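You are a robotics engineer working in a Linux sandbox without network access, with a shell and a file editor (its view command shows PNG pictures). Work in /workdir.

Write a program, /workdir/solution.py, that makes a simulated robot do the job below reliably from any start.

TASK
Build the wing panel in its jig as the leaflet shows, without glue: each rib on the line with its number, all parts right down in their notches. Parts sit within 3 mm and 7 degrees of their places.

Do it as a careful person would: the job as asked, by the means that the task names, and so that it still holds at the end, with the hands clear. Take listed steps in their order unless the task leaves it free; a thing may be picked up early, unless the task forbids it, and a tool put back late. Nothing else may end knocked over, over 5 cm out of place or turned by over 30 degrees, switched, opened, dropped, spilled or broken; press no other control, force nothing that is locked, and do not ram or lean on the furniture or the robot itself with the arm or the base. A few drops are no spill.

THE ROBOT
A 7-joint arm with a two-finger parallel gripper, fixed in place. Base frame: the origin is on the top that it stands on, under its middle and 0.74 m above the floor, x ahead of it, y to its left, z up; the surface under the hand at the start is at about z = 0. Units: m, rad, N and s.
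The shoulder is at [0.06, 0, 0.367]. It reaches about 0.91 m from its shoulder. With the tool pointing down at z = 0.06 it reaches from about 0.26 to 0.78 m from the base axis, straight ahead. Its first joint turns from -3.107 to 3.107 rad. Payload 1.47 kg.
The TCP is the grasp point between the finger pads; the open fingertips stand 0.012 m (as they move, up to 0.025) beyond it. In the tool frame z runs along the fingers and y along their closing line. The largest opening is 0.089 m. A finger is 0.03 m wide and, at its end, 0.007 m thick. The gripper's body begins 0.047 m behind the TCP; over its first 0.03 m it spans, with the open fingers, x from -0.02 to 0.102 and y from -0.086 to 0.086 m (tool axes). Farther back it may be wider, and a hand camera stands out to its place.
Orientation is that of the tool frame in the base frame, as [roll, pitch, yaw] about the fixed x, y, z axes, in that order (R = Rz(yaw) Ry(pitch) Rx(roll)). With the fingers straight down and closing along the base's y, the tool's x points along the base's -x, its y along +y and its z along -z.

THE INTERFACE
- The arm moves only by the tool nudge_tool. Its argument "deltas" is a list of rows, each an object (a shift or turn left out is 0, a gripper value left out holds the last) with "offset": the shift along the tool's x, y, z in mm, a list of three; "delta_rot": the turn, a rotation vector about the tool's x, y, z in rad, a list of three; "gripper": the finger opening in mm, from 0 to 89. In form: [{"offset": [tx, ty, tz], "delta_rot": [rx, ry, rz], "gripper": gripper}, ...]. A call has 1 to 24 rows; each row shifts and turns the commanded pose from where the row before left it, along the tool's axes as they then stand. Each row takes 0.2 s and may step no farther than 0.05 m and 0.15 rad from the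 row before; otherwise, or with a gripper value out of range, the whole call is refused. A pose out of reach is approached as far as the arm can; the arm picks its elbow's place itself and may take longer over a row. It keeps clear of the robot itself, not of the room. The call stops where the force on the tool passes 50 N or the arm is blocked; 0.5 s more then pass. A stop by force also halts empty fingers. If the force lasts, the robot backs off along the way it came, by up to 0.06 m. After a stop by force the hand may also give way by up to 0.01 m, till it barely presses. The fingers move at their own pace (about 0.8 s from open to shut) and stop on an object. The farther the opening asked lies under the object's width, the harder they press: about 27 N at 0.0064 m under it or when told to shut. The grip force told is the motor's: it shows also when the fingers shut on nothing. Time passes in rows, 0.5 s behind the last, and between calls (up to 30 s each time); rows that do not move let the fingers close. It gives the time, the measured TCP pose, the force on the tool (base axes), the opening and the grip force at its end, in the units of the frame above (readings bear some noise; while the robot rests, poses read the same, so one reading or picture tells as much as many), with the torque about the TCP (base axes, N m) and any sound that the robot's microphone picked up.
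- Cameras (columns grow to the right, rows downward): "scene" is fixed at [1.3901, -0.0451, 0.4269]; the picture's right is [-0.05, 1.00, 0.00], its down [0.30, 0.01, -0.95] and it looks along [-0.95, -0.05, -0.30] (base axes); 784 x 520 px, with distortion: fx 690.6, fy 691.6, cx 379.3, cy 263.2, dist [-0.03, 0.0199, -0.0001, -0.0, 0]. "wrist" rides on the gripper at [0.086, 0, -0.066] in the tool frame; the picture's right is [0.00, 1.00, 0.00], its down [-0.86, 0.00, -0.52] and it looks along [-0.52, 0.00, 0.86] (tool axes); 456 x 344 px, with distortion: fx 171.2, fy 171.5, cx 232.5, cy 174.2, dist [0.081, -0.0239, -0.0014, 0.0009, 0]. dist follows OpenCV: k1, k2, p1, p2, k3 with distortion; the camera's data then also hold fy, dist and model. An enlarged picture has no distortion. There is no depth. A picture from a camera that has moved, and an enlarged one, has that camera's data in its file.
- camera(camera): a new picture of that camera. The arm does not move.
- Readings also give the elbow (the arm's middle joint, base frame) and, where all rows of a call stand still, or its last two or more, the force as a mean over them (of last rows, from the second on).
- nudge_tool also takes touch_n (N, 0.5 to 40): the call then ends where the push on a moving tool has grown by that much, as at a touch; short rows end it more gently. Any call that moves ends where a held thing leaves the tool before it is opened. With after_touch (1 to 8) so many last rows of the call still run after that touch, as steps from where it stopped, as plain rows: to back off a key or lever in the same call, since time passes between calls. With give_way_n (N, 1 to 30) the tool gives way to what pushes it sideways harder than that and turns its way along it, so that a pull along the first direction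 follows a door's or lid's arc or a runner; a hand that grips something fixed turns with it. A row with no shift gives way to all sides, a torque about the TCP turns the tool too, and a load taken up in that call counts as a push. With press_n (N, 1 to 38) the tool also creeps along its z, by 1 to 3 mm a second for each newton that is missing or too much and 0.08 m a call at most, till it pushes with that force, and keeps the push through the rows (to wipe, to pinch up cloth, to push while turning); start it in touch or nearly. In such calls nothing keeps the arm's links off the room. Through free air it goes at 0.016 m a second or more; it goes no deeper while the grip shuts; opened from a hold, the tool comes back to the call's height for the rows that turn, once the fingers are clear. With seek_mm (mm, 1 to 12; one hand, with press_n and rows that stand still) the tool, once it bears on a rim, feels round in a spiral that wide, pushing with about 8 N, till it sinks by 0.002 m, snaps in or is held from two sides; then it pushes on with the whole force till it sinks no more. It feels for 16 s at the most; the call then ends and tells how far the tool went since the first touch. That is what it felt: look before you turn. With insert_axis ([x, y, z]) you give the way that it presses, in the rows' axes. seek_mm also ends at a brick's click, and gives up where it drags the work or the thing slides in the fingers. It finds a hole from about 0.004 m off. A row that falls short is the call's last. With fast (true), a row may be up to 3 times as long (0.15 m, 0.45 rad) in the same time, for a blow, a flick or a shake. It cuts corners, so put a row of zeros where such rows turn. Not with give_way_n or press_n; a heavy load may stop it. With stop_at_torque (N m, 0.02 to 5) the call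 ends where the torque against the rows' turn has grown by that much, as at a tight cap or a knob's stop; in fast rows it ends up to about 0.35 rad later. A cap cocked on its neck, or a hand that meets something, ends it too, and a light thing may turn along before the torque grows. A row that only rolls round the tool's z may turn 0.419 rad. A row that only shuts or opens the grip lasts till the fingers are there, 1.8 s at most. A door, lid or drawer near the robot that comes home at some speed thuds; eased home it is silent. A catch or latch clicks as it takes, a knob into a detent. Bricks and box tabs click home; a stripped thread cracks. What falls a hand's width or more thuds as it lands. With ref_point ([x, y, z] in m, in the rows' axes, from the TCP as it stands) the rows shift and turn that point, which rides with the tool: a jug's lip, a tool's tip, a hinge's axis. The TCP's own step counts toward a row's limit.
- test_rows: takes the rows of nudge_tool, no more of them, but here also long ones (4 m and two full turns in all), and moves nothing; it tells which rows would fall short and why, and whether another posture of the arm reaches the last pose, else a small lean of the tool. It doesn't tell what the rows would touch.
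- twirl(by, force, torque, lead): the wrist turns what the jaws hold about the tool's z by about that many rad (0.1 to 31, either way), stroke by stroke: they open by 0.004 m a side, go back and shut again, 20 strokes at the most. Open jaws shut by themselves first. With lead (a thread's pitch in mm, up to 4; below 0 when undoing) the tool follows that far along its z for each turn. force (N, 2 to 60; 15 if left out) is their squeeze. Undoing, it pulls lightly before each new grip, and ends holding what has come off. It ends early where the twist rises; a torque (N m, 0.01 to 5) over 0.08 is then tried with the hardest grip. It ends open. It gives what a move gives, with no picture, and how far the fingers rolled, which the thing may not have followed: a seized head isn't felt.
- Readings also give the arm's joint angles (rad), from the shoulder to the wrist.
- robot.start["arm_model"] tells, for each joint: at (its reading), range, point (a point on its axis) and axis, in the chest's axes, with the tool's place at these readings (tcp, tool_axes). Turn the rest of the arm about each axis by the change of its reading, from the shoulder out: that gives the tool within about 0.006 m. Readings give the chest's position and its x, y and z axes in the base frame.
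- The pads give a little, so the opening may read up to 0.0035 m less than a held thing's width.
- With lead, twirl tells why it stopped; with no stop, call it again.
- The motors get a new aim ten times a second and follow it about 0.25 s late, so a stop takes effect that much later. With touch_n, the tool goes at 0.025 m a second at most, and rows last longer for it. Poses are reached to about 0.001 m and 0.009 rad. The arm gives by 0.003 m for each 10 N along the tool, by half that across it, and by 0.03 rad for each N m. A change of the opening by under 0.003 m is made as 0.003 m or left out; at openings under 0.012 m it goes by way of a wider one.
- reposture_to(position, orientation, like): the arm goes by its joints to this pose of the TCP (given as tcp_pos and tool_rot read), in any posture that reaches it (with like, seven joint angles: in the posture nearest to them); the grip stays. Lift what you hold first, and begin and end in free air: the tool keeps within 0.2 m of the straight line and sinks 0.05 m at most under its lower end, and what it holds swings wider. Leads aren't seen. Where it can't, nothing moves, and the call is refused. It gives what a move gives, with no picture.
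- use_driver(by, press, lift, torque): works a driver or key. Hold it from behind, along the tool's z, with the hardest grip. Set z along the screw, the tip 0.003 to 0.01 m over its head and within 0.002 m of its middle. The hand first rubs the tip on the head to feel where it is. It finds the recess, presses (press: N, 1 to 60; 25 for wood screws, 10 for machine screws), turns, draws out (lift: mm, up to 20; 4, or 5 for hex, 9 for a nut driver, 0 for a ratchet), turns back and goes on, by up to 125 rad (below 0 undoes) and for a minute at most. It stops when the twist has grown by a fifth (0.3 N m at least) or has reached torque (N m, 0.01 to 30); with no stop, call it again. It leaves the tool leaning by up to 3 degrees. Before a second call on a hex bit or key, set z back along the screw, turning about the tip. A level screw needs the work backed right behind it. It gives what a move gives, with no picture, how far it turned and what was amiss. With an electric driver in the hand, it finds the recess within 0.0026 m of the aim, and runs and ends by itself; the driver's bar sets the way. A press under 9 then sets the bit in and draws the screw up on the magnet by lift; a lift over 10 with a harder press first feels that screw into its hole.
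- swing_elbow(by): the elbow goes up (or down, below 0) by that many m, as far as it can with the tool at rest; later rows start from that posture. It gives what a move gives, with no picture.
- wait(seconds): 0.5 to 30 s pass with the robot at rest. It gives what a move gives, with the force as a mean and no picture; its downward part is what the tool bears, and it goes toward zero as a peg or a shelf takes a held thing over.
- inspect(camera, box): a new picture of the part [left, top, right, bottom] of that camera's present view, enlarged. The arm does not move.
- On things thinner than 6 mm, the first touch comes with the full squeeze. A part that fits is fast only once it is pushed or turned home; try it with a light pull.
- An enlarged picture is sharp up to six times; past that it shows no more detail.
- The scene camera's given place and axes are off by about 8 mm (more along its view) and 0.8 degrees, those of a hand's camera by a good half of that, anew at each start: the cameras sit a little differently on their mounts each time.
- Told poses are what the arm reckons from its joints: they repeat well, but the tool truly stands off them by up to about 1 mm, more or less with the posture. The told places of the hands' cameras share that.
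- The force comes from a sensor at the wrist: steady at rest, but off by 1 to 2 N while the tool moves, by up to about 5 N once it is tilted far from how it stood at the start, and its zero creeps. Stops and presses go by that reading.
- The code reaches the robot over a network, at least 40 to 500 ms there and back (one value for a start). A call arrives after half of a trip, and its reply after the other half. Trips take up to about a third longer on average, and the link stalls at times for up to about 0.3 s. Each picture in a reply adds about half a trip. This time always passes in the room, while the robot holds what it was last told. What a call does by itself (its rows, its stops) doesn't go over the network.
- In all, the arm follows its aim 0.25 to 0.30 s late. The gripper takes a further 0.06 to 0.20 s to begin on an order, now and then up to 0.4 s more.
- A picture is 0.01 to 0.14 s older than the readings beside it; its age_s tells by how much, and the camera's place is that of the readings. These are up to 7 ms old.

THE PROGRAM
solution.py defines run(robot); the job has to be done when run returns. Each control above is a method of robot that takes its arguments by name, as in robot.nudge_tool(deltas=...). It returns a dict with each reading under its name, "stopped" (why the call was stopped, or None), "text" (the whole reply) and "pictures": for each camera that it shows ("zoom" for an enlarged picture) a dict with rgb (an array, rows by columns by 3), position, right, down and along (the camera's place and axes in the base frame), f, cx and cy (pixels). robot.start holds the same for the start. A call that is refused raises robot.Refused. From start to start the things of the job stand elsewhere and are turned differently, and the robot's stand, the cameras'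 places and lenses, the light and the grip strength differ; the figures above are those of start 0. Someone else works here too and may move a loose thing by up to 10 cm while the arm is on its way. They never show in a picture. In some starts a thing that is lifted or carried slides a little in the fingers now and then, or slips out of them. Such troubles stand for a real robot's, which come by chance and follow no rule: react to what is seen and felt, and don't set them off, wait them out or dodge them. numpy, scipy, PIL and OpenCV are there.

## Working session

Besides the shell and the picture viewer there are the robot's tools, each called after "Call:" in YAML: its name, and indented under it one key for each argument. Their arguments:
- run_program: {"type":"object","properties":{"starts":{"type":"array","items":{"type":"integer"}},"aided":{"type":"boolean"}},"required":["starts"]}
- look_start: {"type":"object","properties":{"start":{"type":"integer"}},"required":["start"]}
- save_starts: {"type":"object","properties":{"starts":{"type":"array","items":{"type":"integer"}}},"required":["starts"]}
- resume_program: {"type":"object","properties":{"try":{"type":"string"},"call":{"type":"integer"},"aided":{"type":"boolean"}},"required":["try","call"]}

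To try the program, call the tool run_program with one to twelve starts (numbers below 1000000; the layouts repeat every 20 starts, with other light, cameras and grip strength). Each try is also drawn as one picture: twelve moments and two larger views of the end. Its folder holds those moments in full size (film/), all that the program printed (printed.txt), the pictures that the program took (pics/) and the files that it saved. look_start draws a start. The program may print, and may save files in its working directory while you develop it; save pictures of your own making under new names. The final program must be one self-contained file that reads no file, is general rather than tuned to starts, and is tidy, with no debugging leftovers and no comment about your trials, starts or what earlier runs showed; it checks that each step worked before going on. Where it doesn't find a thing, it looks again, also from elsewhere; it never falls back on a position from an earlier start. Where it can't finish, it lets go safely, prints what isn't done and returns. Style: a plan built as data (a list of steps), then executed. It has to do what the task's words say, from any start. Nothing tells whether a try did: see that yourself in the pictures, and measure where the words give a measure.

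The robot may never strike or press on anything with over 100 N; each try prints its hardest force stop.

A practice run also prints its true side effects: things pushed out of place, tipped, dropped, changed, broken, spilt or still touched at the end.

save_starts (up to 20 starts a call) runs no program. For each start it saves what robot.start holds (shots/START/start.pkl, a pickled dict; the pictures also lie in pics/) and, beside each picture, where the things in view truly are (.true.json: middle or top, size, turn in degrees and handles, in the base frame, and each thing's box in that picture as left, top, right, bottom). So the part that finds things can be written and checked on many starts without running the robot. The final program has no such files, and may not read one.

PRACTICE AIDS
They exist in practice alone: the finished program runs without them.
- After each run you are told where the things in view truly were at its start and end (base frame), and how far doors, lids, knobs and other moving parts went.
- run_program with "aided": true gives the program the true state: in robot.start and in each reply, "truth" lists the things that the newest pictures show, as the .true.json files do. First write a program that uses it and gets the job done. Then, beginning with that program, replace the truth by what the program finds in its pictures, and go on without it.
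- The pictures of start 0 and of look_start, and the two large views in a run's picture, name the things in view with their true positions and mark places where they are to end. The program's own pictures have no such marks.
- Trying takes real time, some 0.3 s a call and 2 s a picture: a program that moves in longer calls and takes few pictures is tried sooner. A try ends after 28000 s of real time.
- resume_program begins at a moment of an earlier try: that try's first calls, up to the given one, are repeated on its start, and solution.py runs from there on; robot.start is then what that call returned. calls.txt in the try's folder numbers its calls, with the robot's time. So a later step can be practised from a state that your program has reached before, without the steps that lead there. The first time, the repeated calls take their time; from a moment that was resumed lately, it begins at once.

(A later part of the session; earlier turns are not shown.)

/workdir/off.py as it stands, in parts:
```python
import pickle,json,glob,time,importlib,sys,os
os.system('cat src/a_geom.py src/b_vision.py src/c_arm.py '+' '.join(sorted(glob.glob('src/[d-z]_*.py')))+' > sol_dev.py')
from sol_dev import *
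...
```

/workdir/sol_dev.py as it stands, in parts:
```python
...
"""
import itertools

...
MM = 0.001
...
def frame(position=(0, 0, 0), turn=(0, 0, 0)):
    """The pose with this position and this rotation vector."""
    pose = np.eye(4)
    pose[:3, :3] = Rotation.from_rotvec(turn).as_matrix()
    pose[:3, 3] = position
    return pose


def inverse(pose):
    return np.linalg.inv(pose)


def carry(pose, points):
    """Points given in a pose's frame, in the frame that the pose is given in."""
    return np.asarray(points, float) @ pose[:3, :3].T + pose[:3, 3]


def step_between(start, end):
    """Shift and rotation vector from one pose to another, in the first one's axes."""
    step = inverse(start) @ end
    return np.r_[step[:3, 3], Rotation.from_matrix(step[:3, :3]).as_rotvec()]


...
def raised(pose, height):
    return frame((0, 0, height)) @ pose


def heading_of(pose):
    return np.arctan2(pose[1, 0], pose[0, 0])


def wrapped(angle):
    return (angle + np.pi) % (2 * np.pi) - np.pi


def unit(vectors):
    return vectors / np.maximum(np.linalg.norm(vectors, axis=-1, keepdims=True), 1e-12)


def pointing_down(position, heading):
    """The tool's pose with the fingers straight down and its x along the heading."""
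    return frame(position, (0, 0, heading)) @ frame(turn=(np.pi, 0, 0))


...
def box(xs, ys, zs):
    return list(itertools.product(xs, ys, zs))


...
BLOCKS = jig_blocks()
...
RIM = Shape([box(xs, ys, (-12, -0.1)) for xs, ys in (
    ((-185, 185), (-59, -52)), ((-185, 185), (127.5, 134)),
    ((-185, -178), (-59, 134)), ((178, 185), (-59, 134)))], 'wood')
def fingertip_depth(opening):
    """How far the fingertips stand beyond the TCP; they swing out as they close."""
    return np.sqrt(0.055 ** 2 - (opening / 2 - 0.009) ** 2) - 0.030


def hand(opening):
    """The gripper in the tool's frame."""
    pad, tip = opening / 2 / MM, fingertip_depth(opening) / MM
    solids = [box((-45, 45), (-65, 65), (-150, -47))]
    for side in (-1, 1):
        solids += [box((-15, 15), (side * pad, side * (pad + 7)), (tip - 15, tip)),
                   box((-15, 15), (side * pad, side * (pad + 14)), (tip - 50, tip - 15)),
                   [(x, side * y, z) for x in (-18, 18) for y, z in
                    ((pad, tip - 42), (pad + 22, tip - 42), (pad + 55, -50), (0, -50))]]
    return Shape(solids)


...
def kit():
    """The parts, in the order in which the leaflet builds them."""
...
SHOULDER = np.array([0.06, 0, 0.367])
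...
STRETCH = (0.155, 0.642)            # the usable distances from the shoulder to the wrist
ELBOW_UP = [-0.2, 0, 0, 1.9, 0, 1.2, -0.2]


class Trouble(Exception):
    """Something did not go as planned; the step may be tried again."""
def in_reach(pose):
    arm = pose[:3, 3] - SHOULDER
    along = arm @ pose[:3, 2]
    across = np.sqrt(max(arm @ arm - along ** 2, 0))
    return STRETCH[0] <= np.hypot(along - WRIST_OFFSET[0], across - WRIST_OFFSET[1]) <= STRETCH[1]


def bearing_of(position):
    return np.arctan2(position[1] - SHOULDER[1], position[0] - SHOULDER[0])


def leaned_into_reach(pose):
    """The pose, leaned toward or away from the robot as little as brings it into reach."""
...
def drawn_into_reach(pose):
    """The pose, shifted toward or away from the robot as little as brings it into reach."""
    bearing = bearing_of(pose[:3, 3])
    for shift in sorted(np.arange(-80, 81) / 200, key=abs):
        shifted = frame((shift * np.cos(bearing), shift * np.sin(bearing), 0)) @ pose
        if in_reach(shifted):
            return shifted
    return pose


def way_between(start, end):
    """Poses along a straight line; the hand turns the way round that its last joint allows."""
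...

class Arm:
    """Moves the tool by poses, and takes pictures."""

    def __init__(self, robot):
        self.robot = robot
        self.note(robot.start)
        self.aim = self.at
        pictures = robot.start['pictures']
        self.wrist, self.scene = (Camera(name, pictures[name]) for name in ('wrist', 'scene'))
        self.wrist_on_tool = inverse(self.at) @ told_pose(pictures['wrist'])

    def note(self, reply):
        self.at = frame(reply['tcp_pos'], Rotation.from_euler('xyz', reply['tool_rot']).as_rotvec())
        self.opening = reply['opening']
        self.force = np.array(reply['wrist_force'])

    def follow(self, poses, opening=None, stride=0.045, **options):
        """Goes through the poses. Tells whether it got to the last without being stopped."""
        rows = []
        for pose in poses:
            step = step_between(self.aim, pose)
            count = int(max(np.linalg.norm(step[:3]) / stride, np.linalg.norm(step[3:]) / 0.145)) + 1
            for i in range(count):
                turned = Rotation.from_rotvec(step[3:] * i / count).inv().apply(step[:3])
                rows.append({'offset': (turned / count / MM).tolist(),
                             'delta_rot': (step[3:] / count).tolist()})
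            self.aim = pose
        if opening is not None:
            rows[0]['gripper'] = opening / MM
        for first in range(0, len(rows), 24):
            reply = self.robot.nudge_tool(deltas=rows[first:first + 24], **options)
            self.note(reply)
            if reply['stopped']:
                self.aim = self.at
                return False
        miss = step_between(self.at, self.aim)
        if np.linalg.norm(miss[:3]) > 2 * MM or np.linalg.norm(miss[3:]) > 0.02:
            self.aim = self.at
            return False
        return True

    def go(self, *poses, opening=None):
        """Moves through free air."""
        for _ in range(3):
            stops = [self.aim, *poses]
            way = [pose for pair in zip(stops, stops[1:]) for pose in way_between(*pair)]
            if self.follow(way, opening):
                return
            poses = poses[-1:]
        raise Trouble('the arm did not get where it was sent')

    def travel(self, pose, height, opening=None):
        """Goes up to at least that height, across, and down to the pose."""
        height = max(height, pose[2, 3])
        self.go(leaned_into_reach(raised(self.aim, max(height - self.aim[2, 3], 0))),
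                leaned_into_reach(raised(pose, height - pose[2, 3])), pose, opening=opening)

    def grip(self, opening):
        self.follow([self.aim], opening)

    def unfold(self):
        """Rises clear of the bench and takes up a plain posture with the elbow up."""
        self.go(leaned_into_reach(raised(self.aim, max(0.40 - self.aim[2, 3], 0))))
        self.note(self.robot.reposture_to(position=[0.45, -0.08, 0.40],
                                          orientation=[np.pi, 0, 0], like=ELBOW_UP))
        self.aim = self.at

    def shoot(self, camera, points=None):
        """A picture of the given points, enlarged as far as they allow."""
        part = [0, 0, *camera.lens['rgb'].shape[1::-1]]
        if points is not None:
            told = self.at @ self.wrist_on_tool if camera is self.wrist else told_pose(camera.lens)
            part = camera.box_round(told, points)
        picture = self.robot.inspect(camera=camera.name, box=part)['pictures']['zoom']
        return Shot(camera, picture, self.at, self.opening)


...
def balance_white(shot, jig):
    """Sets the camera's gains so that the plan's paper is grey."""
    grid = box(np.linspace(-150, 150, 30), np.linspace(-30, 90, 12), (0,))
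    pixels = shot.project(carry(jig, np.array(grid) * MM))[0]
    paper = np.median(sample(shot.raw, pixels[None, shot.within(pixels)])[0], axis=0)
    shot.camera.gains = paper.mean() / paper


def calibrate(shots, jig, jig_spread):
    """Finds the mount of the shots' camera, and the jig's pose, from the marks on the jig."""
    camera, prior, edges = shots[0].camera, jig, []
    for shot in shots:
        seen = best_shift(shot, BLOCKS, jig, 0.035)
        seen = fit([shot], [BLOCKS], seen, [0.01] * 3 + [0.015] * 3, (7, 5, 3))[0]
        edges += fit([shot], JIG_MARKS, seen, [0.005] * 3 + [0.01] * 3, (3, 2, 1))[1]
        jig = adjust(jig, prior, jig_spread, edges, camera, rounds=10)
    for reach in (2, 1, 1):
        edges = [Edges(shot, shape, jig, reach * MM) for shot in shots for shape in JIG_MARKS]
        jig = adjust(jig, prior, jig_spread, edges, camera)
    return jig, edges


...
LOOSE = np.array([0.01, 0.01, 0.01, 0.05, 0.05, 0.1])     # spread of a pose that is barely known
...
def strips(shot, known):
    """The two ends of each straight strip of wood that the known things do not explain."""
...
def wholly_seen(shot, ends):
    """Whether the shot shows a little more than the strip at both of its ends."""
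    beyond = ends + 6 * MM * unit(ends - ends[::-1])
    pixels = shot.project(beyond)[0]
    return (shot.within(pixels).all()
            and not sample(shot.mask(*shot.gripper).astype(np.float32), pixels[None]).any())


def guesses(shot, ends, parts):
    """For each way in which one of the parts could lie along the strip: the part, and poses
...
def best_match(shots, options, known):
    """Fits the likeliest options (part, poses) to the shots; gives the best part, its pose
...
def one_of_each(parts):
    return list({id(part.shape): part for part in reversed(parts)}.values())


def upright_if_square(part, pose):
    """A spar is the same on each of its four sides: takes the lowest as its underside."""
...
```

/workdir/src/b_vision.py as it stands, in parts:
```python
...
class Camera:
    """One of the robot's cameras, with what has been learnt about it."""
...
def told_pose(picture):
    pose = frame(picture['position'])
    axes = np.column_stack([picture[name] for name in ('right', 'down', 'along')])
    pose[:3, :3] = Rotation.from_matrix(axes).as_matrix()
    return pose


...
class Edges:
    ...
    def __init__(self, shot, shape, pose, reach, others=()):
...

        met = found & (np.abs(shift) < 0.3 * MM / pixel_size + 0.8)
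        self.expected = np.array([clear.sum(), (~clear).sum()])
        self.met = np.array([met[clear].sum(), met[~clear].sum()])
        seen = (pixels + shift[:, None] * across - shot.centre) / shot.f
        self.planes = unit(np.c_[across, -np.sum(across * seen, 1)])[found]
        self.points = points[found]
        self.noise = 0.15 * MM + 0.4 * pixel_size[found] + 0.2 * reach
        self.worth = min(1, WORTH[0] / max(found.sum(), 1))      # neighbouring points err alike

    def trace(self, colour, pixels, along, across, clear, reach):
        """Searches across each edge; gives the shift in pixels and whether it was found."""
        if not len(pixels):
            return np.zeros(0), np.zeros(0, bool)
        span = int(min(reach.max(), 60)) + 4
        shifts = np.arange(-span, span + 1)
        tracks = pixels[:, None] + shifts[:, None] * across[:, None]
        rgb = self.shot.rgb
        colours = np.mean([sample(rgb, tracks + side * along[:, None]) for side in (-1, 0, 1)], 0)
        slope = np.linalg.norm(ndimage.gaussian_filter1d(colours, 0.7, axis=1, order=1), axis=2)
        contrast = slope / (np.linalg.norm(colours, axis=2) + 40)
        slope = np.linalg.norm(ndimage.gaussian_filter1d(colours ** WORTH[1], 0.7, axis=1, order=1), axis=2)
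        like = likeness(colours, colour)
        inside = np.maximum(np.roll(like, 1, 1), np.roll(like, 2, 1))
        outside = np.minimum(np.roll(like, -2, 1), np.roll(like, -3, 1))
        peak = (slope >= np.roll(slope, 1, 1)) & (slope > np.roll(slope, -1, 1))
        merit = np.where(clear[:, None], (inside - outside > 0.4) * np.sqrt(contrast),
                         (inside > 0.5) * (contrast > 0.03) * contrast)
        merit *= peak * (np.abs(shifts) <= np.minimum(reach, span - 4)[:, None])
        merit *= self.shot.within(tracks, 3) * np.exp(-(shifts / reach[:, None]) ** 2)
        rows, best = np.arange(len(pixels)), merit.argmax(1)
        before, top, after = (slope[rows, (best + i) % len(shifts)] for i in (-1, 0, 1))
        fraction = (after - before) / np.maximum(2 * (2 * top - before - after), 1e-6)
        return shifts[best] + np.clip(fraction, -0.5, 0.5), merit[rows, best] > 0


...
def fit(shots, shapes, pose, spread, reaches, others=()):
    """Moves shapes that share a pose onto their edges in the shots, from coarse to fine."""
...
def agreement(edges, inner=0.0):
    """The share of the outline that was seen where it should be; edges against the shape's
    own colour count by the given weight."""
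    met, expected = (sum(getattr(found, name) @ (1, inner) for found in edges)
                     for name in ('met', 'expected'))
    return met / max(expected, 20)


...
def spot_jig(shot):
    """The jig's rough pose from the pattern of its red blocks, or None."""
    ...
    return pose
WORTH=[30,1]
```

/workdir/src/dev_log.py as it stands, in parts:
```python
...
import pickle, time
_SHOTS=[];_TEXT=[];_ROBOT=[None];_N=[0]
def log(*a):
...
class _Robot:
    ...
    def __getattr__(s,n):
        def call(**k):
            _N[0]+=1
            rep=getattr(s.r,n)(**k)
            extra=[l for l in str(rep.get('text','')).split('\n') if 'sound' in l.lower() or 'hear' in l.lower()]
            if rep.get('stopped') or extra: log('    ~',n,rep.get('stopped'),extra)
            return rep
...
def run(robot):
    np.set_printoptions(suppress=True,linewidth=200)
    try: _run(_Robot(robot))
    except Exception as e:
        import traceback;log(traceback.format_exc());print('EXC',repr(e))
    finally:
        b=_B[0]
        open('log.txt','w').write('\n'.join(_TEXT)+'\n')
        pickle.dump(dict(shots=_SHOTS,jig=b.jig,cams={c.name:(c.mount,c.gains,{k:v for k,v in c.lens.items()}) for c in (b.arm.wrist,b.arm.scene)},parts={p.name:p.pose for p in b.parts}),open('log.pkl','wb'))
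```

```bash
cd /workdir; python3 - <<'E'
s=open('src/b_vision.py').read()
s=s.replace("WORTH[0]","12").replace("WORTH=[30,1]\n","")
s=s.replace("\n        slope = np.linalg.norm(ndimage.gaussian_filter1d(colours ** WORTH[1], 0.7, axis=1, order=1), axis=2)","")
open('src/b_vision.py','w').write(s)
s=open('src/c_arm.py').read()
a=s.index("class Arm:")
s=s[:a].replace("ELBOW_UP = [-0.2, 0, 0, 1.9, 0, 1.2, -0.2]\n","")+'''class Arm:
    """Moves the tool by poses, and takes pictures."""

    def __init__(self, robot):
        self.robot = robot
        self.note(robot.start)
        self.aim = self.at          # the pose that the next row starts from
        pictures = robot.start['pictures']
        self.wrist, self.scene = (Camera(name, pictures[name]) for name in ('wrist', 'scene'))
        self.wrist_on_tool = inverse(self.at) @ told_pose(pictures['wrist'])

    def note(self, reply):
        self.at = frame(reply['tcp_pos'], Rotation.from_euler('xyz', reply['tool_rot']).as_rotvec())
        self.opening = reply['opening']
        self.force = np.array(reply['wrist_force'])
        self.joints = reply['joint angles']
        self.stopped = reply['stopped']

    def follow(self, poses, opening=None, stride=0.045, **options):
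        """Goes through the poses. Tells whether it got through without being stopped."""
        rows = []
        for pose in poses:
            step = step_between(self.aim, pose)
            count = int(max(np.linalg.norm(step[:3]) / stride, np.linalg.norm(step[3:]) / 0.145)) + 1
            for i in range(count):
                turned = Rotation.from_rotvec(step[3:] * i / count).inv().apply(step[:3])
                rows.append({'offset': (turned / count / MM).tolist(),
                             'delta_rot': (step[3:] / count).tolist()})
            self.aim = pose
        if opening is not None:
            rows[0]['gripper'] = opening / MM
        for first in range(0, len(rows), 24):
            self.note(self.robot.nudge_tool(deltas=rows[first:first + 24], **options))
            if self.stopped:
                self.aim = self.at
                return False
        return True

    def go(self, *poses, opening=None):
        """Moves through free air, and makes sure that it has arrived."""
        for _ in range(3):
            stops = [self.aim, *poses]
            way = [pose for pair in zip(stops, stops[1:]) for pose in way_between(*pair)]
            if not self.follow(way, opening):
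                raise Trouble(self.stopped)
            miss = step_between(self.at, self.aim)
            if np.linalg.norm(miss[:3]) < 2.5 * MM and np.linalg.norm(miss[3:]) < 0.02:
                return
            self.aim, poses = self.at, poses[-1:]
        raise Trouble('the arm did not get where it was sent')

    def lifted_to(self, height):
        """The present pose, or that above it at the height if that is higher."""
        return leaned_into_reach(raised(self.aim, max(height - self.aim[2, 3], 0)))

    def travel(self, pose, height, opening=None):
        """Goes up to at least that height, across, and down to the pose."""
        height = max(height, pose[2, 3])
        self.go(self.lifted_to(height), leaned_into_reach(raised(pose, height - pose[2, 3])), pose,
                opening=opening)

    def grip(self, opening):
        self.follow([self.aim], opening)

    def raise_elbow(self, position, heading):
        """Goes to a pose in free air, in the plain posture with the elbow straight up."""
        bearing = bearing_of(position)
        like = [bearing, 0, 0, 2, 0, 1, wrapped(bearing - heading)]
        self.note(self.robot.reposture_to(position=list(position), orientation=[np.pi, 0, heading],
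                                          like=like))
        self.aim = self.at

'''+s[s.index("    def shoot(self"):]
open('src/c_arm.py','w').write(s)
E
cat > src/f_task.py <<'E'


# ---------------------------------------------------------------- keeping track of things

LOOKING_HEIGHT = 0.16       # of the TCP
LEAFLET_LINE = 0.14         # beyond this y of the jig's frame the hand keeps high


def ends_of(part, pose):
    return carry(pose, [(x, *part.middle[1:]) for x in (part.low[0], part.high[0])])


def room_round(part, pose, margin=0.015):
    return carry(pose, box(*zip(part.low - margin, part.high + margin)))


def apart(part, pose, other):
    """How far the part's corners are, at the most, from where they are in another pose."""
    corners = part.shape.corners
    return np.linalg.norm(carry(pose, corners) - carry(other, corners), axis=1).max()


class Bench:
    """Finds the jig and the parts, and remembers where they are."""

    def __init__(self, arm, parts):
        self.arm, self.parts = arm, parts
        self.jig = None
        self.scene_usable = False

    def known(self, but=None):
        """The shapes and poses of the wooden things whose places are known."""
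        return [(RIM, self.jig)] + [(part.shape, part.pose) for part in self.parts
                                    if part.pose is not None and part is not but]

    def missing(self):
        return one_of_each([part for part in self.parts if part.pose is None])

    def seat_of(self, part):
        return self.jig @ part.seat

    def find_jig(self):
        arm = self.arm
        arm.go(arm.lifted_to(0.40))
        arm.raise_elbow((0.45, -0.08, 0.40), 0)
        for x, y in ((0.45, -0.15), (0.45, 0.15), (0.35, -0.35), (0.55, -0.3), (0.35, 0.35)):
            arm.go(drawn_into_reach(pointing_down((x, y, 0.38), 0)), opening=0)
            shot = arm.shoot(arm.wrist, box((x - 0.3, x + 0.23), (y - 0.3, y + 0.3), (0,)))
            self.jig = spot_jig(shot)
            if self.jig is not None:
                balance_white(shot, self.jig)
                return
        raise Trouble('the jig is nowhere to be seen')

    def measure_jig(self):
        """Views the jig from several sides, for its pose and for the cameras' mounts."""
        arm, shots = self.arm, []
        board = carry(self.jig, np.array(box((-210, 210), (-85, 155), (0,))) * MM)
        for turn, distance, lean in ((0, 0.32, 0), (-1, 0.32, 0), (-1, 0.13, 0), (-0.5, 0.13, 0),
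                                     (-0.5, 0.22, 0.4), (-0.5, 0.22, -0.4), (-0.5, 0.30, 0)):
            toward = pointing_down(carry(self.jig, (0, 0.02, 0)), heading_of(self.jig) + turn * np.pi)
            arm.go(drawn_into_reach(toward @ frame(turn=(lean, 0, 0)) @ frame((0, 0, -distance))))
            shots.append(arm.shoot(arm.wrist, board))
        jig, agreed = calibrate(shots, self.jig, [0.03, 0.03, MM, 0.001, 0.001, 0.05])
        if agreed < 0.6:
            raise Trouble('the views of the jig do not agree')
        self.jig = jig
        shot = arm.shoot(arm.scene, board)
        balance_white(shot, jig)
        agreed2 = calibrate([shot], jig, [1e-6] * 6)[1]
        self.scene_usable = agreed2 > 0.6
        log('jig', np.round(step_between(np.eye(4), self.jig), 4), round(agreed, 2), round(agreed2, 2))

    def from_afar(self, points):
        """The scene camera's picture of the points, if it can be relied on."""
        return [self.arm.shoot(self.arm.scene, points)] if self.scene_usable else []

    def look_down(self, points, height=LOOKING_HEIGHT, aside=(0, 0, 0)):
        """Brings the hand camera over the points, with the hand turned away from the leaflet."""
        arm, forward = self.arm, -self.jig[:3, 1]
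        depth = np.ptp(points @ forward)
        height = max(height, depth / 0.95 - 0.04)
        eye = (points.min(0) + points.max(0)) / 2 + aside
        eye = eye + forward * max(depth / 2 - 0.2 * (height + 0.04), 0)
        tcp = eye - forward * arm.wrist_on_tool[0, 3]
        pose = pointing_down((*tcp[:2], height), np.arctan2(forward[1], forward[0]))
        arm.travel(drawn_into_reach(pose), LOOKING_HEIGHT)

    def close_ups(self, ends):
        """Pictures of a strip from one side and from straight above; a long one in two halves."""
        along = unit((ends[1] - ends[0]) * (1, 1, 0))
        across = np.cross(along, (0, 0, 1))
        if abs(across @ self.jig[:3, 1]) > 0.7:
            across *= -np.sign(across @ self.jig[:3, 1])
        else:
            across *= np.sign(across @ (self.jig[:3, 3] - ends[0]))
        pieces = np.linspace(*ends, 3 if np.linalg.norm(ends[1] - ends[0]) > 0.2 else 2)
        around = [np.array([end + 0.018 * a * along + 0.03 * b * across
                            for end in piece for a in (-1, 1) for b in (-1, 1)])
                  for piece in zip(pieces, pieces[1:])]
        shots = []
        for aside in (0.1, 0):
            self.look_down(np.vstack(around), aside=aside * across)
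            shots += [self.arm.shoot(self.arm.wrist, points) for points in around]
        return shots

    def accounted_for(self, ends):
        """Whether a strip of wood is just a side of a part whose place is known."""
        points = np.linspace(*ends, 9)
        return any(shape.holds(carry(inverse(pose), points), 12 * MM).mean() > 0.75
                   for shape, pose in self.known()[1:])

    def search_round(self, x, y, height):
        """Finds the missing parts near a place in the jig's frame."""
        area = carry(self.jig, box((x - 0.24, x + 0.24), (y - 0.17, y + 0.17), (0,)))
        self.look_down(area, height)
        overview, shots = self.arm.shoot(self.arm.wrist, area), []
        for ends in strips(overview, self.known()):
            middle = carry(inverse(self.jig), ends.mean(0))
            options = list(guesses(overview, ends, self.missing()))
            if (options and abs(middle[0] - x) < 0.18 and middle[1] < LEAFLET_LINE
                    and wholly_seen(overview, ends) and not self.accounted_for(ends)):
                if not shots or not all(wholly_seen(shot, ends) for shot in shots):
                    shots = self.close_ups(ends)
                part, pose, agreed = best_match(shots, options, self.known())
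                log('  identify', np.round(ends.mean(0), 3), part.name, round(agreed, 2))
                if agreed > 0.65:
                    part.pose = upright_if_square(part, pose)

    def search(self, part):
        """Looks over the bench until the part is found, and notes the others on the way."""
        for shift, height in ((0, 0.30), (-0.12, 0.28), (0.1, 0.24)):
            for x, y in ((0, -0.09), (-0.28, -0.01), (0.28, -0.03)):
                if self.missing():
                    self.search_round(x, y + shift, height)
            if part.pose is not None:
                return
        raise Trouble(f'the {part.name} is nowhere to be seen')

    def refit(self, part, shots):
        """Refines the part's pose in new shots; forgets the pose if they do not show the part."""
        pose, edges = fit(shots, [part.shape], part.pose, LOOSE, (5, 3, 1.5, 1, 1), self.known(but=part))
        agreed = agreement([found for found in edges if found.shot.camera is self.arm.wrist])
        log('  refit', part.name, [round(agreement([e]), 2) for e in edges], np.round(step_between(part.pose, pose) / MM, 1))
        part.pose = pose if agreed > 0.7 else None

    def locate(self, part):
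        """Takes a fresh look at the part, wherever it has got to."""
        if part.pose is not None:
            shots = self.close_ups(ends_of(part, part.pose))
            if apart(part, part.pose, self.seat_of(part)) < 0.02:
                shots += self.from_afar(room_round(part, part.pose))
            self.refit(part, shots)
        if part.pose is None:
            self.search(part)


# ---------------------------------------------------------------- handling parts

SPARE = 14 * MM             # how much wider than a part the fingers open
HOVER = 0.04                # over a part or its seat
CARRYING_HEIGHT = 0.09      # of the TCP
RIB_GRIP = -25 * MM         # behind the spar notches
TOLERANCE = 2.2 * MM


def grasp_on(part, offset, way, pitch, lean):
    """The tool's pose in the part's frame, with the fingertips just above its underside."""
    turned = frame(turn=(lean, 0, 0)) @ pointing_down((0, 0, 0), way) @ frame(turn=(0, pitch, 0))
    pads = carry(turned, (0, 0, fingertip_depth(part.width) - 8 * MM))
    lowest = carry(turned, hand(part.width + SPARE).corners)[:, 2].min()
    above_underside = (4 if part.is_rib else 2) * MM
    return frame((RIB_GRIP * part.is_rib + offset - pads[0], -pads[1], above_underside - lowest)) @ turned


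def squared_up(part, held):
    """The part's pose in the tool's frame once the pads lie flat on its sides."""
    pads = np.array([0, 0, fingertip_depth(part.width) - 8 * MM])
    side = held[:3, 1] * np.sign(held[1, 1])
    turned = frame(pads, np.cross(side, (0, 1, 0))) @ frame(-pads) @ held
    return frame((0, -carry(turned, part.middle)[1], 0)) @ turned


class Builder:
    """Takes parts from where they lie and sets them into the jig."""

    def __init__(self, robot):
        self.arm = Arm(robot)
        self.parts = kit()
        self.bench = Bench(self.arm, self.parts)

    def fingers_fit(self, part, tool):
        """Whether the fingers, open or shut on the part, are clear of everything else."""
        bench, back = self.bench, inverse(tool)
        points = np.vstack([carry(back @ pose, shape.points)
                            for shape, pose in bench.known(but=part) + [(BLOCKS, bench.jig)]])
        points = points[np.linalg.norm(points, axis=1) < 0.09]
        return not any(hand(opening).holds(points, 0.8 * MM).any()
                       for opening in (part.width, part.width + SPARE))

    def can_work_at(self, part, tool):
        return in_reach(tool) and in_reach(raised(tool, HOVER)) and self.fingers_fit(part, tool)

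    def choose_grasp(self, part):
        """The plainest grasp that serves both for taking the part and for seating it."""
        offsets = np.arange(-10, 11) * 4 * MM if part.is_rib else np.arange(-40, 41) * 3 * MM
        pitches = np.arange(-3, 4) * 0.15 if part.is_rib else [0]
        leans = np.arange(-14, 15) * 0.02 if part.is_rib else [0]
        seat = self.bench.seat_of(part)

        def twist(way):
            return max(abs(wrapped(heading_of(pose) + way - bearing_of(pose[:3, 3])))
                       for pose in (part.pose, seat))

        twists = {way: 0.3 * twist(way) + 5 * (twist(way) > 2.9) for way in (0, np.pi)}
        options = sorted(itertools.product(offsets, twists, pitches, leans),
                         key=lambda o: 60 * abs(o[0]) + twists[o[1]] + abs(o[2]) + 10 * abs(o[3]))
        for_taking = None
        for option in options:
            grasp = grasp_on(part, *option)
            if self.can_work_at(part, part.pose @ grasp):
                if self.can_work_at(part, seat @ inverse(squared_up(part, inverse(grasp)))):
                    log('  grasp', np.round(option, 3))
                    return grasp, option[3]
                for_taking = for_taking or (grasp, option[3])
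        if for_taking is None:
            raise Trouble(f'the fingers cannot get at the {part.name}')
        return for_taking

    def pick(self, part):
        """Takes the part up; gives its pose in the tool's frame."""
        arm, bench = self.arm, self.bench
        if part.pose[2, 2] < 0.8:
            raise Trouble(f'the {part.name} lies on its side')
        grasp, lean = self.choose_grasp(part)
        take = part.pose @ grasp
        up = (part.pose @ frame(turn=(lean, 0, 0)))[:3, 2]
        above = leaned_into_reach(frame(up * HOVER) @ take)
        arm.travel(above, CARRYING_HEIGHT, opening=part.width + SPARE)
        shot = arm.shoot(arm.wrist, room_round(part, part.pose))
        seen, edges = fit([shot], [part.shape], part.pose, [3 * MM, 3 * MM, 0.3 * MM, 0.003, 0.003, 0.02],
                          (3, 1.5, 1), bench.known(but=part))
        log('  hover', round(agreement(edges), 2), np.round(step_between(part.pose, seen) / MM, 1))
        if agreement(edges) < 0.6 or apart(part, seen, part.pose) > 2.5 * MM:
            raise Trouble(f'the {part.name} is no longer where it was')
        if not arm.follow([take], touch_n=8):
            raise Trouble(f'the fingers met something on their way to the {part.name}')
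        arm.grip(0)
        held = squared_up(part, inverse(arm.at) @ part.pose)
        log('  shut', arm.opening, np.round(step_between(take, arm.at) / MM, 1), arm.force)
        part.pose = None
        if not self.holds(part):
            raise Trouble(f'the fingers did not close on the {part.name}')
        if not arm.follow([above], stride=0.008):
            raise Trouble(arm.stopped)
        log('  up', arm.opening, arm.force)
        return held

    def holds(self, part):
        return -3 * MM < self.arm.opening - part.width < 1.5 * MM

    def look_in_hand(self, part, held):
        """The part's pose in the tool's frame as the cameras see it now; it may have slid."""
        arm, bench = self.arm, self.bench
        shots = [arm.shoot(arm.wrist, carry(arm.at, box((0, 0.11), (-0.02, 0.02), (0.005,)))),
                 *bench.from_afar(room_round(part, arm.at @ held))]
        pose, edges = fit(shots, [part.shape], arm.at @ held, [0.005, 0.5 * MM, 0.005, 0.005, 0.1, 0.005],
                          (6, 4, 2.5, 1.5, 1, 1), bench.known())
        log('  in hand', [round(agreement([e]), 2) for e in edges], np.round(step_between(arm.at @ held, pose) / MM, 1))
        seen = squared_up(part, inverse(arm.at) @ pose)
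        return seen if apart(part, seen, held) > 2 * MM else held

    def bring(self, part, held, pose):
        """Carries the part to just over a pose; gives its pose in the tool's frame there."""
        arm = self.arm
        over = raised(pose @ inverse(held), HOVER)
        if not part.is_rib and abs(wrapped(heading_of(over) - heading_of(arm.aim))) > 0.5:
            open_space = (*carry(self.bench.jig, (0, -0.1, 0))[:2], CARRYING_HEIGHT)
            for turned in (arm.aim, over):
                arm.travel(pointing_down(open_space, heading_of(turned)), CARRYING_HEIGHT)
        arm.travel(over, CARRYING_HEIGHT)
        if not self.holds(part):
            raise Trouble(f'the {part.name} has slipped out of the fingers')
        return self.look_in_hand(part, held)

    def set_down(self, part, held, pose):
        """Lowers the part to the pose, presses it lightly home and lets go."""
        arm = self.arm
        put = pose @ inverse(held)
        arm.go(raised(put, HOVER), raised(put, 0.019 if part.is_rib else 0.012))
        log('  over', np.round(step_between(arm.aim, arm.at) / MM, 1))
        if not arm.follow([raised(put, 1.5 * MM)], stride=0.003, touch_n=8):
            log('  JAM', np.round(step_between(put, arm.at) / MM, 1), arm.force)
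            raise Trouble(f'the {part.name} met something on its way down')
        arm.follow([raised(put, -2 * MM)], stride=0.002)
        log('  seat', np.round(step_between(put, arm.at) / MM, 1), arm.force)
        arm.grip(part.width + SPARE)
        part.pose = pose
        arm.go(raised(arm.aim, HOVER))

    def is_seated(self, part):
        if part.pose is None:
            return False
        seat = self.bench.seat_of(part)
        if part.is_spar and part.pose[:3, 0] @ seat[:3, 0] < 0:
            part.pose = part.pose @ frame(turn=(0, 0, np.pi))
        log('  misfit', round(apart(part, part.pose, seat) / MM, 1))
        return apart(part, part.pose, seat) < TOLERANCE

    def install(self, part):
        arm, bench = self.arm, self.bench
        log('  joints', arm.joints)
        if abs(arm.joints[2]) > 0.3:
            rest = (*carry(bench.jig, (0, -0.06, 0))[:2], 0.22)
            arm.travel(pointing_down(rest, heading_of(bench.jig) - np.pi / 2), 0.22)
            arm.raise_elbow(rest, heading_of(bench.jig) - np.pi / 2)
        bench.locate(part)
        if self.is_seated(part):
            return
        held = self.bring(part, self.pick(part), bench.seat_of(part))
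        self.set_down(part, held, bench.seat_of(part))
        bench.locate(part)
        if not self.is_seated(part):
            raise Trouble(f'the {part.name} does not sit right')


def run(robot):
    b = Builder(robot)
    b.bench.find_jig()
    b.bench.measure_jig()
    for part in b.parts:
        for attempt in range(3):
            log(part.name)
            try:
                b.install(part)
                break
            except Trouble as trouble:
                log('TROUBLE', trouble)
                print(part.name, trouble)
                if b.holds(part):
                    return
                b.arm.go(b.arm.lifted_to(0.16))
        else:
            return
    b.arm.go(raised(b.arm.aim, 0.05))
E
python3 - <<'E'
s=open('/workdir/src/d_cal.py').read()
s=s.replace("    return jig, edges","    return jig, agreement(edges[::2])")
s=s.replace('''"""Finds the mount of the shots' camera, and the jig's pose, from the marks on the jig."""''','''"""Finds the mount of the shots' camera from the marks on the jig; gives the jig's pose
    and how well its blocks agree with the shots."""''')
open('/workdir/src/d_cal.py','w').write(s)
s=open('/workdir/src/a_geom.py').read()
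s=s.replace("def hand(opening):","@functools.lru_cache(maxsize=32)\ndef hand(opening):").replace("import itertools","import functools\nimport itertools")
open('/workdir/src/a_geom.py','w').write(s)
s=open('/workdir/src/dev_log.py').read()
s=s.replace("jig=b.jig","jig=b.bench.jig")
s=s.replace("            if rep.get('stopped')","            if 'elbow' in rep: _ELB.append((_N[0],*rep['tcp_pos'],*rep['elbow'],*rep['joint angles'],*rep['wrist_force'],rep['opening'],rep['time_s']))\n            if rep.get('stopped')").replace("_SHOTS=[];","_SHOTS=[];_ELB=[];").replace("dict(shots=_SHOTS,","dict(shots=_SHOTS,elb=_ELB,")
open('/workdir/src/dev_log.py','w').write(s)
s=open('/workdir/src/c_arm.py').read()
s=s.replace('''    """The pose, shifted toward or away from the robot as little as brings it into reach."""
    bearing = bearing_of(pose[:3, 3])''','''    """The pose, shifted toward or away from the robot as little as brings it into easy reach."""
    bearing = bearing_of(pose[:3, 3])''').replace("        if in_reach(shifted):","        if in_reach(shifted) and np.linalg.norm((shifted[:3, 3] - SHOULDER)[:2]) > 0.26:")
open('/workdir/src/c_arm.py','w').write(s)
E
cat >> off.py <<'E'
def log(*a): print(*a)
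import sol_dev; sol_dev.log=log
E
sh mk.sh
```

```text
(no output)
```

Call:
run_program:
  starts: [3,4,7,14]

```text
start 3: the program ran to its end; ended at 125 s after 88 calls; force stops 0; side effects: wing nose is still touched; picture: runs/012_start3/film.png
truly, at the start (base frame, m): leading edge middle [0.419, -0.196, 0.019], turned -21.0 degrees; trailing edge middle [0.577, -0.135, 0.018], turned 138.0 degrees; spruce spar middle [0.625, -0.081, 0.016], turned 138.0 degrees; spruce spar middle [0.601, -0.108, 0.016], turned 138.0 degrees; wing rib middle [0.664, -0.4, 0.019], turned 140.0 degrees; wing rib middle [0.348, 0.056, 0.019], turned 139.0 degrees; wing rib middle [0.694, -0.418, 0.019], turned 140.0 degrees; wing rib middle [0.618, -0.35, 0.019], turned 140.0 degrees; wing rib middle [0.303, 0.107, 0.019], turned 139.0 degrees; wing rib middle [0.648, -0.367, 0.019], turned 140.0 degrees; wing rib middle [0.383, 0.045, 0.019], turned 139.0 degrees; wing rib middle [0.334, 0.091, 0.019], turned 139.0 degrees; rib holder middle [0.345, 0.078, 0.007], turned 139.0 degrees; stick rest middle [0.613, -0.095, 0.006], turned 138.0 degrees
truly, at the end (base frame, m): leading edge middle [0.512, -0.147, 0.023], turned 135.0 degrees; trailing edge middle [0.577, -0.135, 0.018], turned 138.0 degrees; spruce spar middle [0.625, -0.081, 0.016], turned 138.0 degrees; spruce spar middle [0.601, -0.108, 0.016], turned 138.0 degrees; wing rib middle [0.664, -0.4, 0.019], turned 140.0 degrees; wing rib middle [0.348, 0.056, 0.019], turned 139.0 degrees; wing rib middle [0.694, -0.418, 0.019], turned 140.0 degrees; wing rib middle [0.618, -0.35, 0.019], turned 140.0 degrees; wing rib middle [0.303, 0.107, 0.019], turned 139.0 degrees; wing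 rib middle [0.648, -0.367, 0.019], turned 140.0 degrees; wing rib middle [0.383, 0.045, 0.019], turned 139.0 degrees; wing rib middle [0.334, 0.091, 0.019], turned 139.0 degrees; stick rest middle [0.613, -0.095, 0.006], turned 138.0 degrees; rib holder middle [0.663, -0.375, 0.007], turned 140.0 degrees; rib holder middle [0.345, 0.078, 0.007], turned 139.0 degrees; leaflet middle [0.269, -0.391, 0.133], turned 125.0 degrees
leading edge the leading edge met something on its way down

start 4: the program ran to its end; ended at 352 s after 270 calls; force stops 0; side effects: wing rib is still touched; picture: runs/012_start4/film.png
truly, at the start (base frame, m): leading edge middle [0.638, -0.041, 0.016], turned -54.0 degrees; trailing edge middle [0.527, -0.086, 0.018], turned 132.0 degrees; spruce spar middle [0.58, -0.037, 0.016], turned 132.0 degrees; spruce spar middle [0.553, -0.062, 0.016], turned 132.0 degrees; wing rib middle [0.648, -0.413, 0.019], turned 134.0 degrees; wing rib middle [0.317, 0.065, 0.019], turned 145.0 degrees; wing rib middle [0.675, -0.434, 0.019], turned 134.0 degrees; wing rib middle [0.606, -0.359, 0.019], turned 134.0 degrees; wing rib middle [0.267, 0.112, 0.019], turned 145.0 degrees; wing rib middle [0.634, -0.379, 0.019], turned 134.0 degrees; wing rib middle [0.353, 0.058, 0.019], turned 145.0 degrees; wing rib middle [0.299, 0.099, 0.019], turned 145.0 degrees; rib holder middle [0.312, 0.088, 0.007], turned 145.0 degrees; stick rest middle [0.567, -0.05, 0.006], turned 132.0 degrees
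truly, at the end (base frame, m): leading edge middle [0.512, -0.147, 0.019], turned 135.0 degrees; trailing edge middle [0.414, -0.244, 0.018], turned 127.0 degrees; spruce spar middle [0.58, -0.037, 0.016], turned 132.0 degrees; spruce spar middle [0.481, -0.176, 0.016], turned 135.0 degrees; wing rib middle [0.559, -0.306, 0.025], turned 135.0 degrees; wing rib middle [0.532, -0.274, 0.025], turned 135.0 degrees; wing rib middle [0.504, -0.242, 0.025], turned 135.0 degrees; wing rib middle [0.476, -0.211, 0.025], turned 135.0 degrees; wing rib middle [0.449, -0.178, 0.025], turned 135.0 degrees; wing rib middle [0.421, -0.147, 0.031], turned 135.0 degrees; wing rib middle [0.353, 0.058, 0.019], turned 145.0 degrees; wing rib middle [0.299, 0.1, 0.019], turned 145.0 degrees; stick rest middle [0.567, -0.05, 0.006], turned 132.0 degrees; rib holder middle [0.312, 0.088, 0.007], turned 145.0 degrees; leaflet middle [0.249, -0.384, 0.133], turned 132.0 degrees; rib holder middle [0.648, -0.388, 0.007], turned 134.0 degrees
rib 5 stopped in row 4: the arm was blocked (arm near the robot's body); the commanded pose is now the measured one
rib 6 the rib 6 met something on its way down

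start 7: the program ran to its end; ended at 521 s after 358 calls; force stops 0; side effects: none; picture: runs/012_start7/film.png
truly, at the start (base frame, m): leading edge middle [0.645, -0.037, 0.019], turned 136.0 degrees; trailing edge middle [0.569, -0.114, 0.018], turned 136.0 degrees; spruce spar middle [0.62, -0.063, 0.016], turned 136.0 degrees; spruce spar middle [0.594, -0.089, 0.016], turned 136.0 degrees; wing rib middle [0.682, -0.389, 0.019], turned 135.0 degrees; wing rib middle [0.257, 0.036, 0.019], turned 106.0 degrees; wing rib middle [0.71, -0.409, 0.019], turned 135.0 degrees; wing rib middle [0.64, -0.334, 0.019], turned 135.0 degrees; wing rib middle [0.247, 0.104, 0.019], turned 106.0 degrees; wing rib middle [0.668, -0.354, 0.019], turned 135.0 degrees; wing rib middle [0.281, 0.008, 0.019], turned 106.0 degrees; wing rib middle [0.265, 0.074, 0.019], turned 106.0 degrees; rib holder middle [0.267, 0.057, 0.007], turned 106.0 degrees; stick rest middle [0.607, -0.076, 0.006], turned 136.0 degrees
truly, at the end (base frame, m): leading edge middle [0.511, -0.147, 0.019], turned 135.0 degrees; trailing edge middle [0.414, -0.244, 0.018], turned 127.0 degrees; spruce spar middle [0.481, -0.177, 0.033], turned 135.0 degrees; spruce spar middle [0.481, -0.177, 0.016], turned 135.0 degrees; wing rib middle [0.559, -0.306, 0.025], turned 135.0 degrees; wing rib middle [0.532, -0.274, 0.025], turned 135.0 degrees; wing rib middle [0.504, -0.243, 0.025], turned 135.0 degrees; wing rib middle [0.476, -0.211, 0.025], turned 135.0 degrees; wing rib middle [0.449, -0.179, 0.025], turned 135.0 degrees; wing rib middle [0.421, -0.147, 0.025], turned 135.0 degrees; wing rib middle [0.394, -0.116, 0.025], turned 135.0 degrees; wing rib middle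 [0.366, -0.084, 0.025], turned 135.0 degrees; leaflet middle [0.282, -0.371, 0.133], turned 139.0 degrees; stick rest middle [0.607, -0.076, 0.006], turned 136.0 degrees; rib holder middle [0.683, -0.365, 0.007], turned 135.0 degrees; rib holder middle [0.267, 0.057, 0.007], turned 106.0 degrees

start 14: the program ran to its end; ended at 428 s after 359 calls; force stops 0; side effects: none; picture: runs/012_start14/film.png
truly, at the start (base frame, m): leading edge middle [0.492, -0.024, 0.019], turned 135.0 degrees; trailing edge middle [0.415, -0.1, 0.018], turned 135.0 degrees; spruce spar middle [0.466, -0.049, 0.016], turned 135.0 degrees; spruce spar middle [0.44, -0.074, 0.016], turned 135.0 degrees; wing rib middle [0.547, -0.373, 0.019], turned 137.0 degrees; wing rib middle [0.243, 0.1, 0.019], turned 141.0 degrees; wing rib middle [0.576, -0.392, 0.019], turned 137.0 degrees; wing rib middle [0.504, -0.319, 0.019], turned 137.0 degrees; wing rib middle [0.196, 0.15, 0.019], turned 141.0 degrees; wing rib middle [0.532, -0.339, 0.019], turned 137.0 degrees; wing rib middle [0.279, 0.09, 0.019], turned 141.0 degrees; wing rib middle [0.228, 0.135, 0.019], turned 141.0 degrees; leaflet middle [0.136, -0.392, 0.133], turned 121.0 degrees; glue bottle middle [0.297, -0.65, 0.088], turned 155.0 degrees
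truly, at the end (base frame, m): leading edge middle [0.37, -0.146, 0.019], turned 135.0 degrees; trailing edge middle [0.273, -0.243, 0.018], turned 127.0 degrees; spruce spar middle [0.34, -0.176, 0.033], turned 135.0 degrees; spruce spar middle [0.34, -0.177, 0.016], turned 135.0 degrees; wing rib middle [0.418, -0.306, 0.025], turned 135.0 degrees; wing rib middle [0.39, -0.274, 0.025], turned 135.0 degrees; wing rib middle [0.363, -0.243, 0.025], turned 135.0 degrees; wing rib middle [0.335, -0.21, 0.025], turned 135.0 degrees; wing rib middle [0.308, -0.179, 0.025], turned 135.0 degrees; wing rib middle [0.28, -0.147, 0.025], turned 135.0 degrees; wing rib middle [0.252, -0.115, 0.025], turned 135.0 degrees; wing rib middle [0.225, -0.083, 0.025], turned 135.0 degrees; leaflet middle [0.136, -0.392, 0.133], turned 121.0 degrees; stick rest middle [0.453, -0.062, 0.006], turned 135.0 degrees; rib holder middle [0.547, -0.347, 0.007], turned 136.0 degrees; rib holder middle [0.239, 0.123, 0.007], turned 141.0 degrees
rib 7 the rib 7 does not sit right
```

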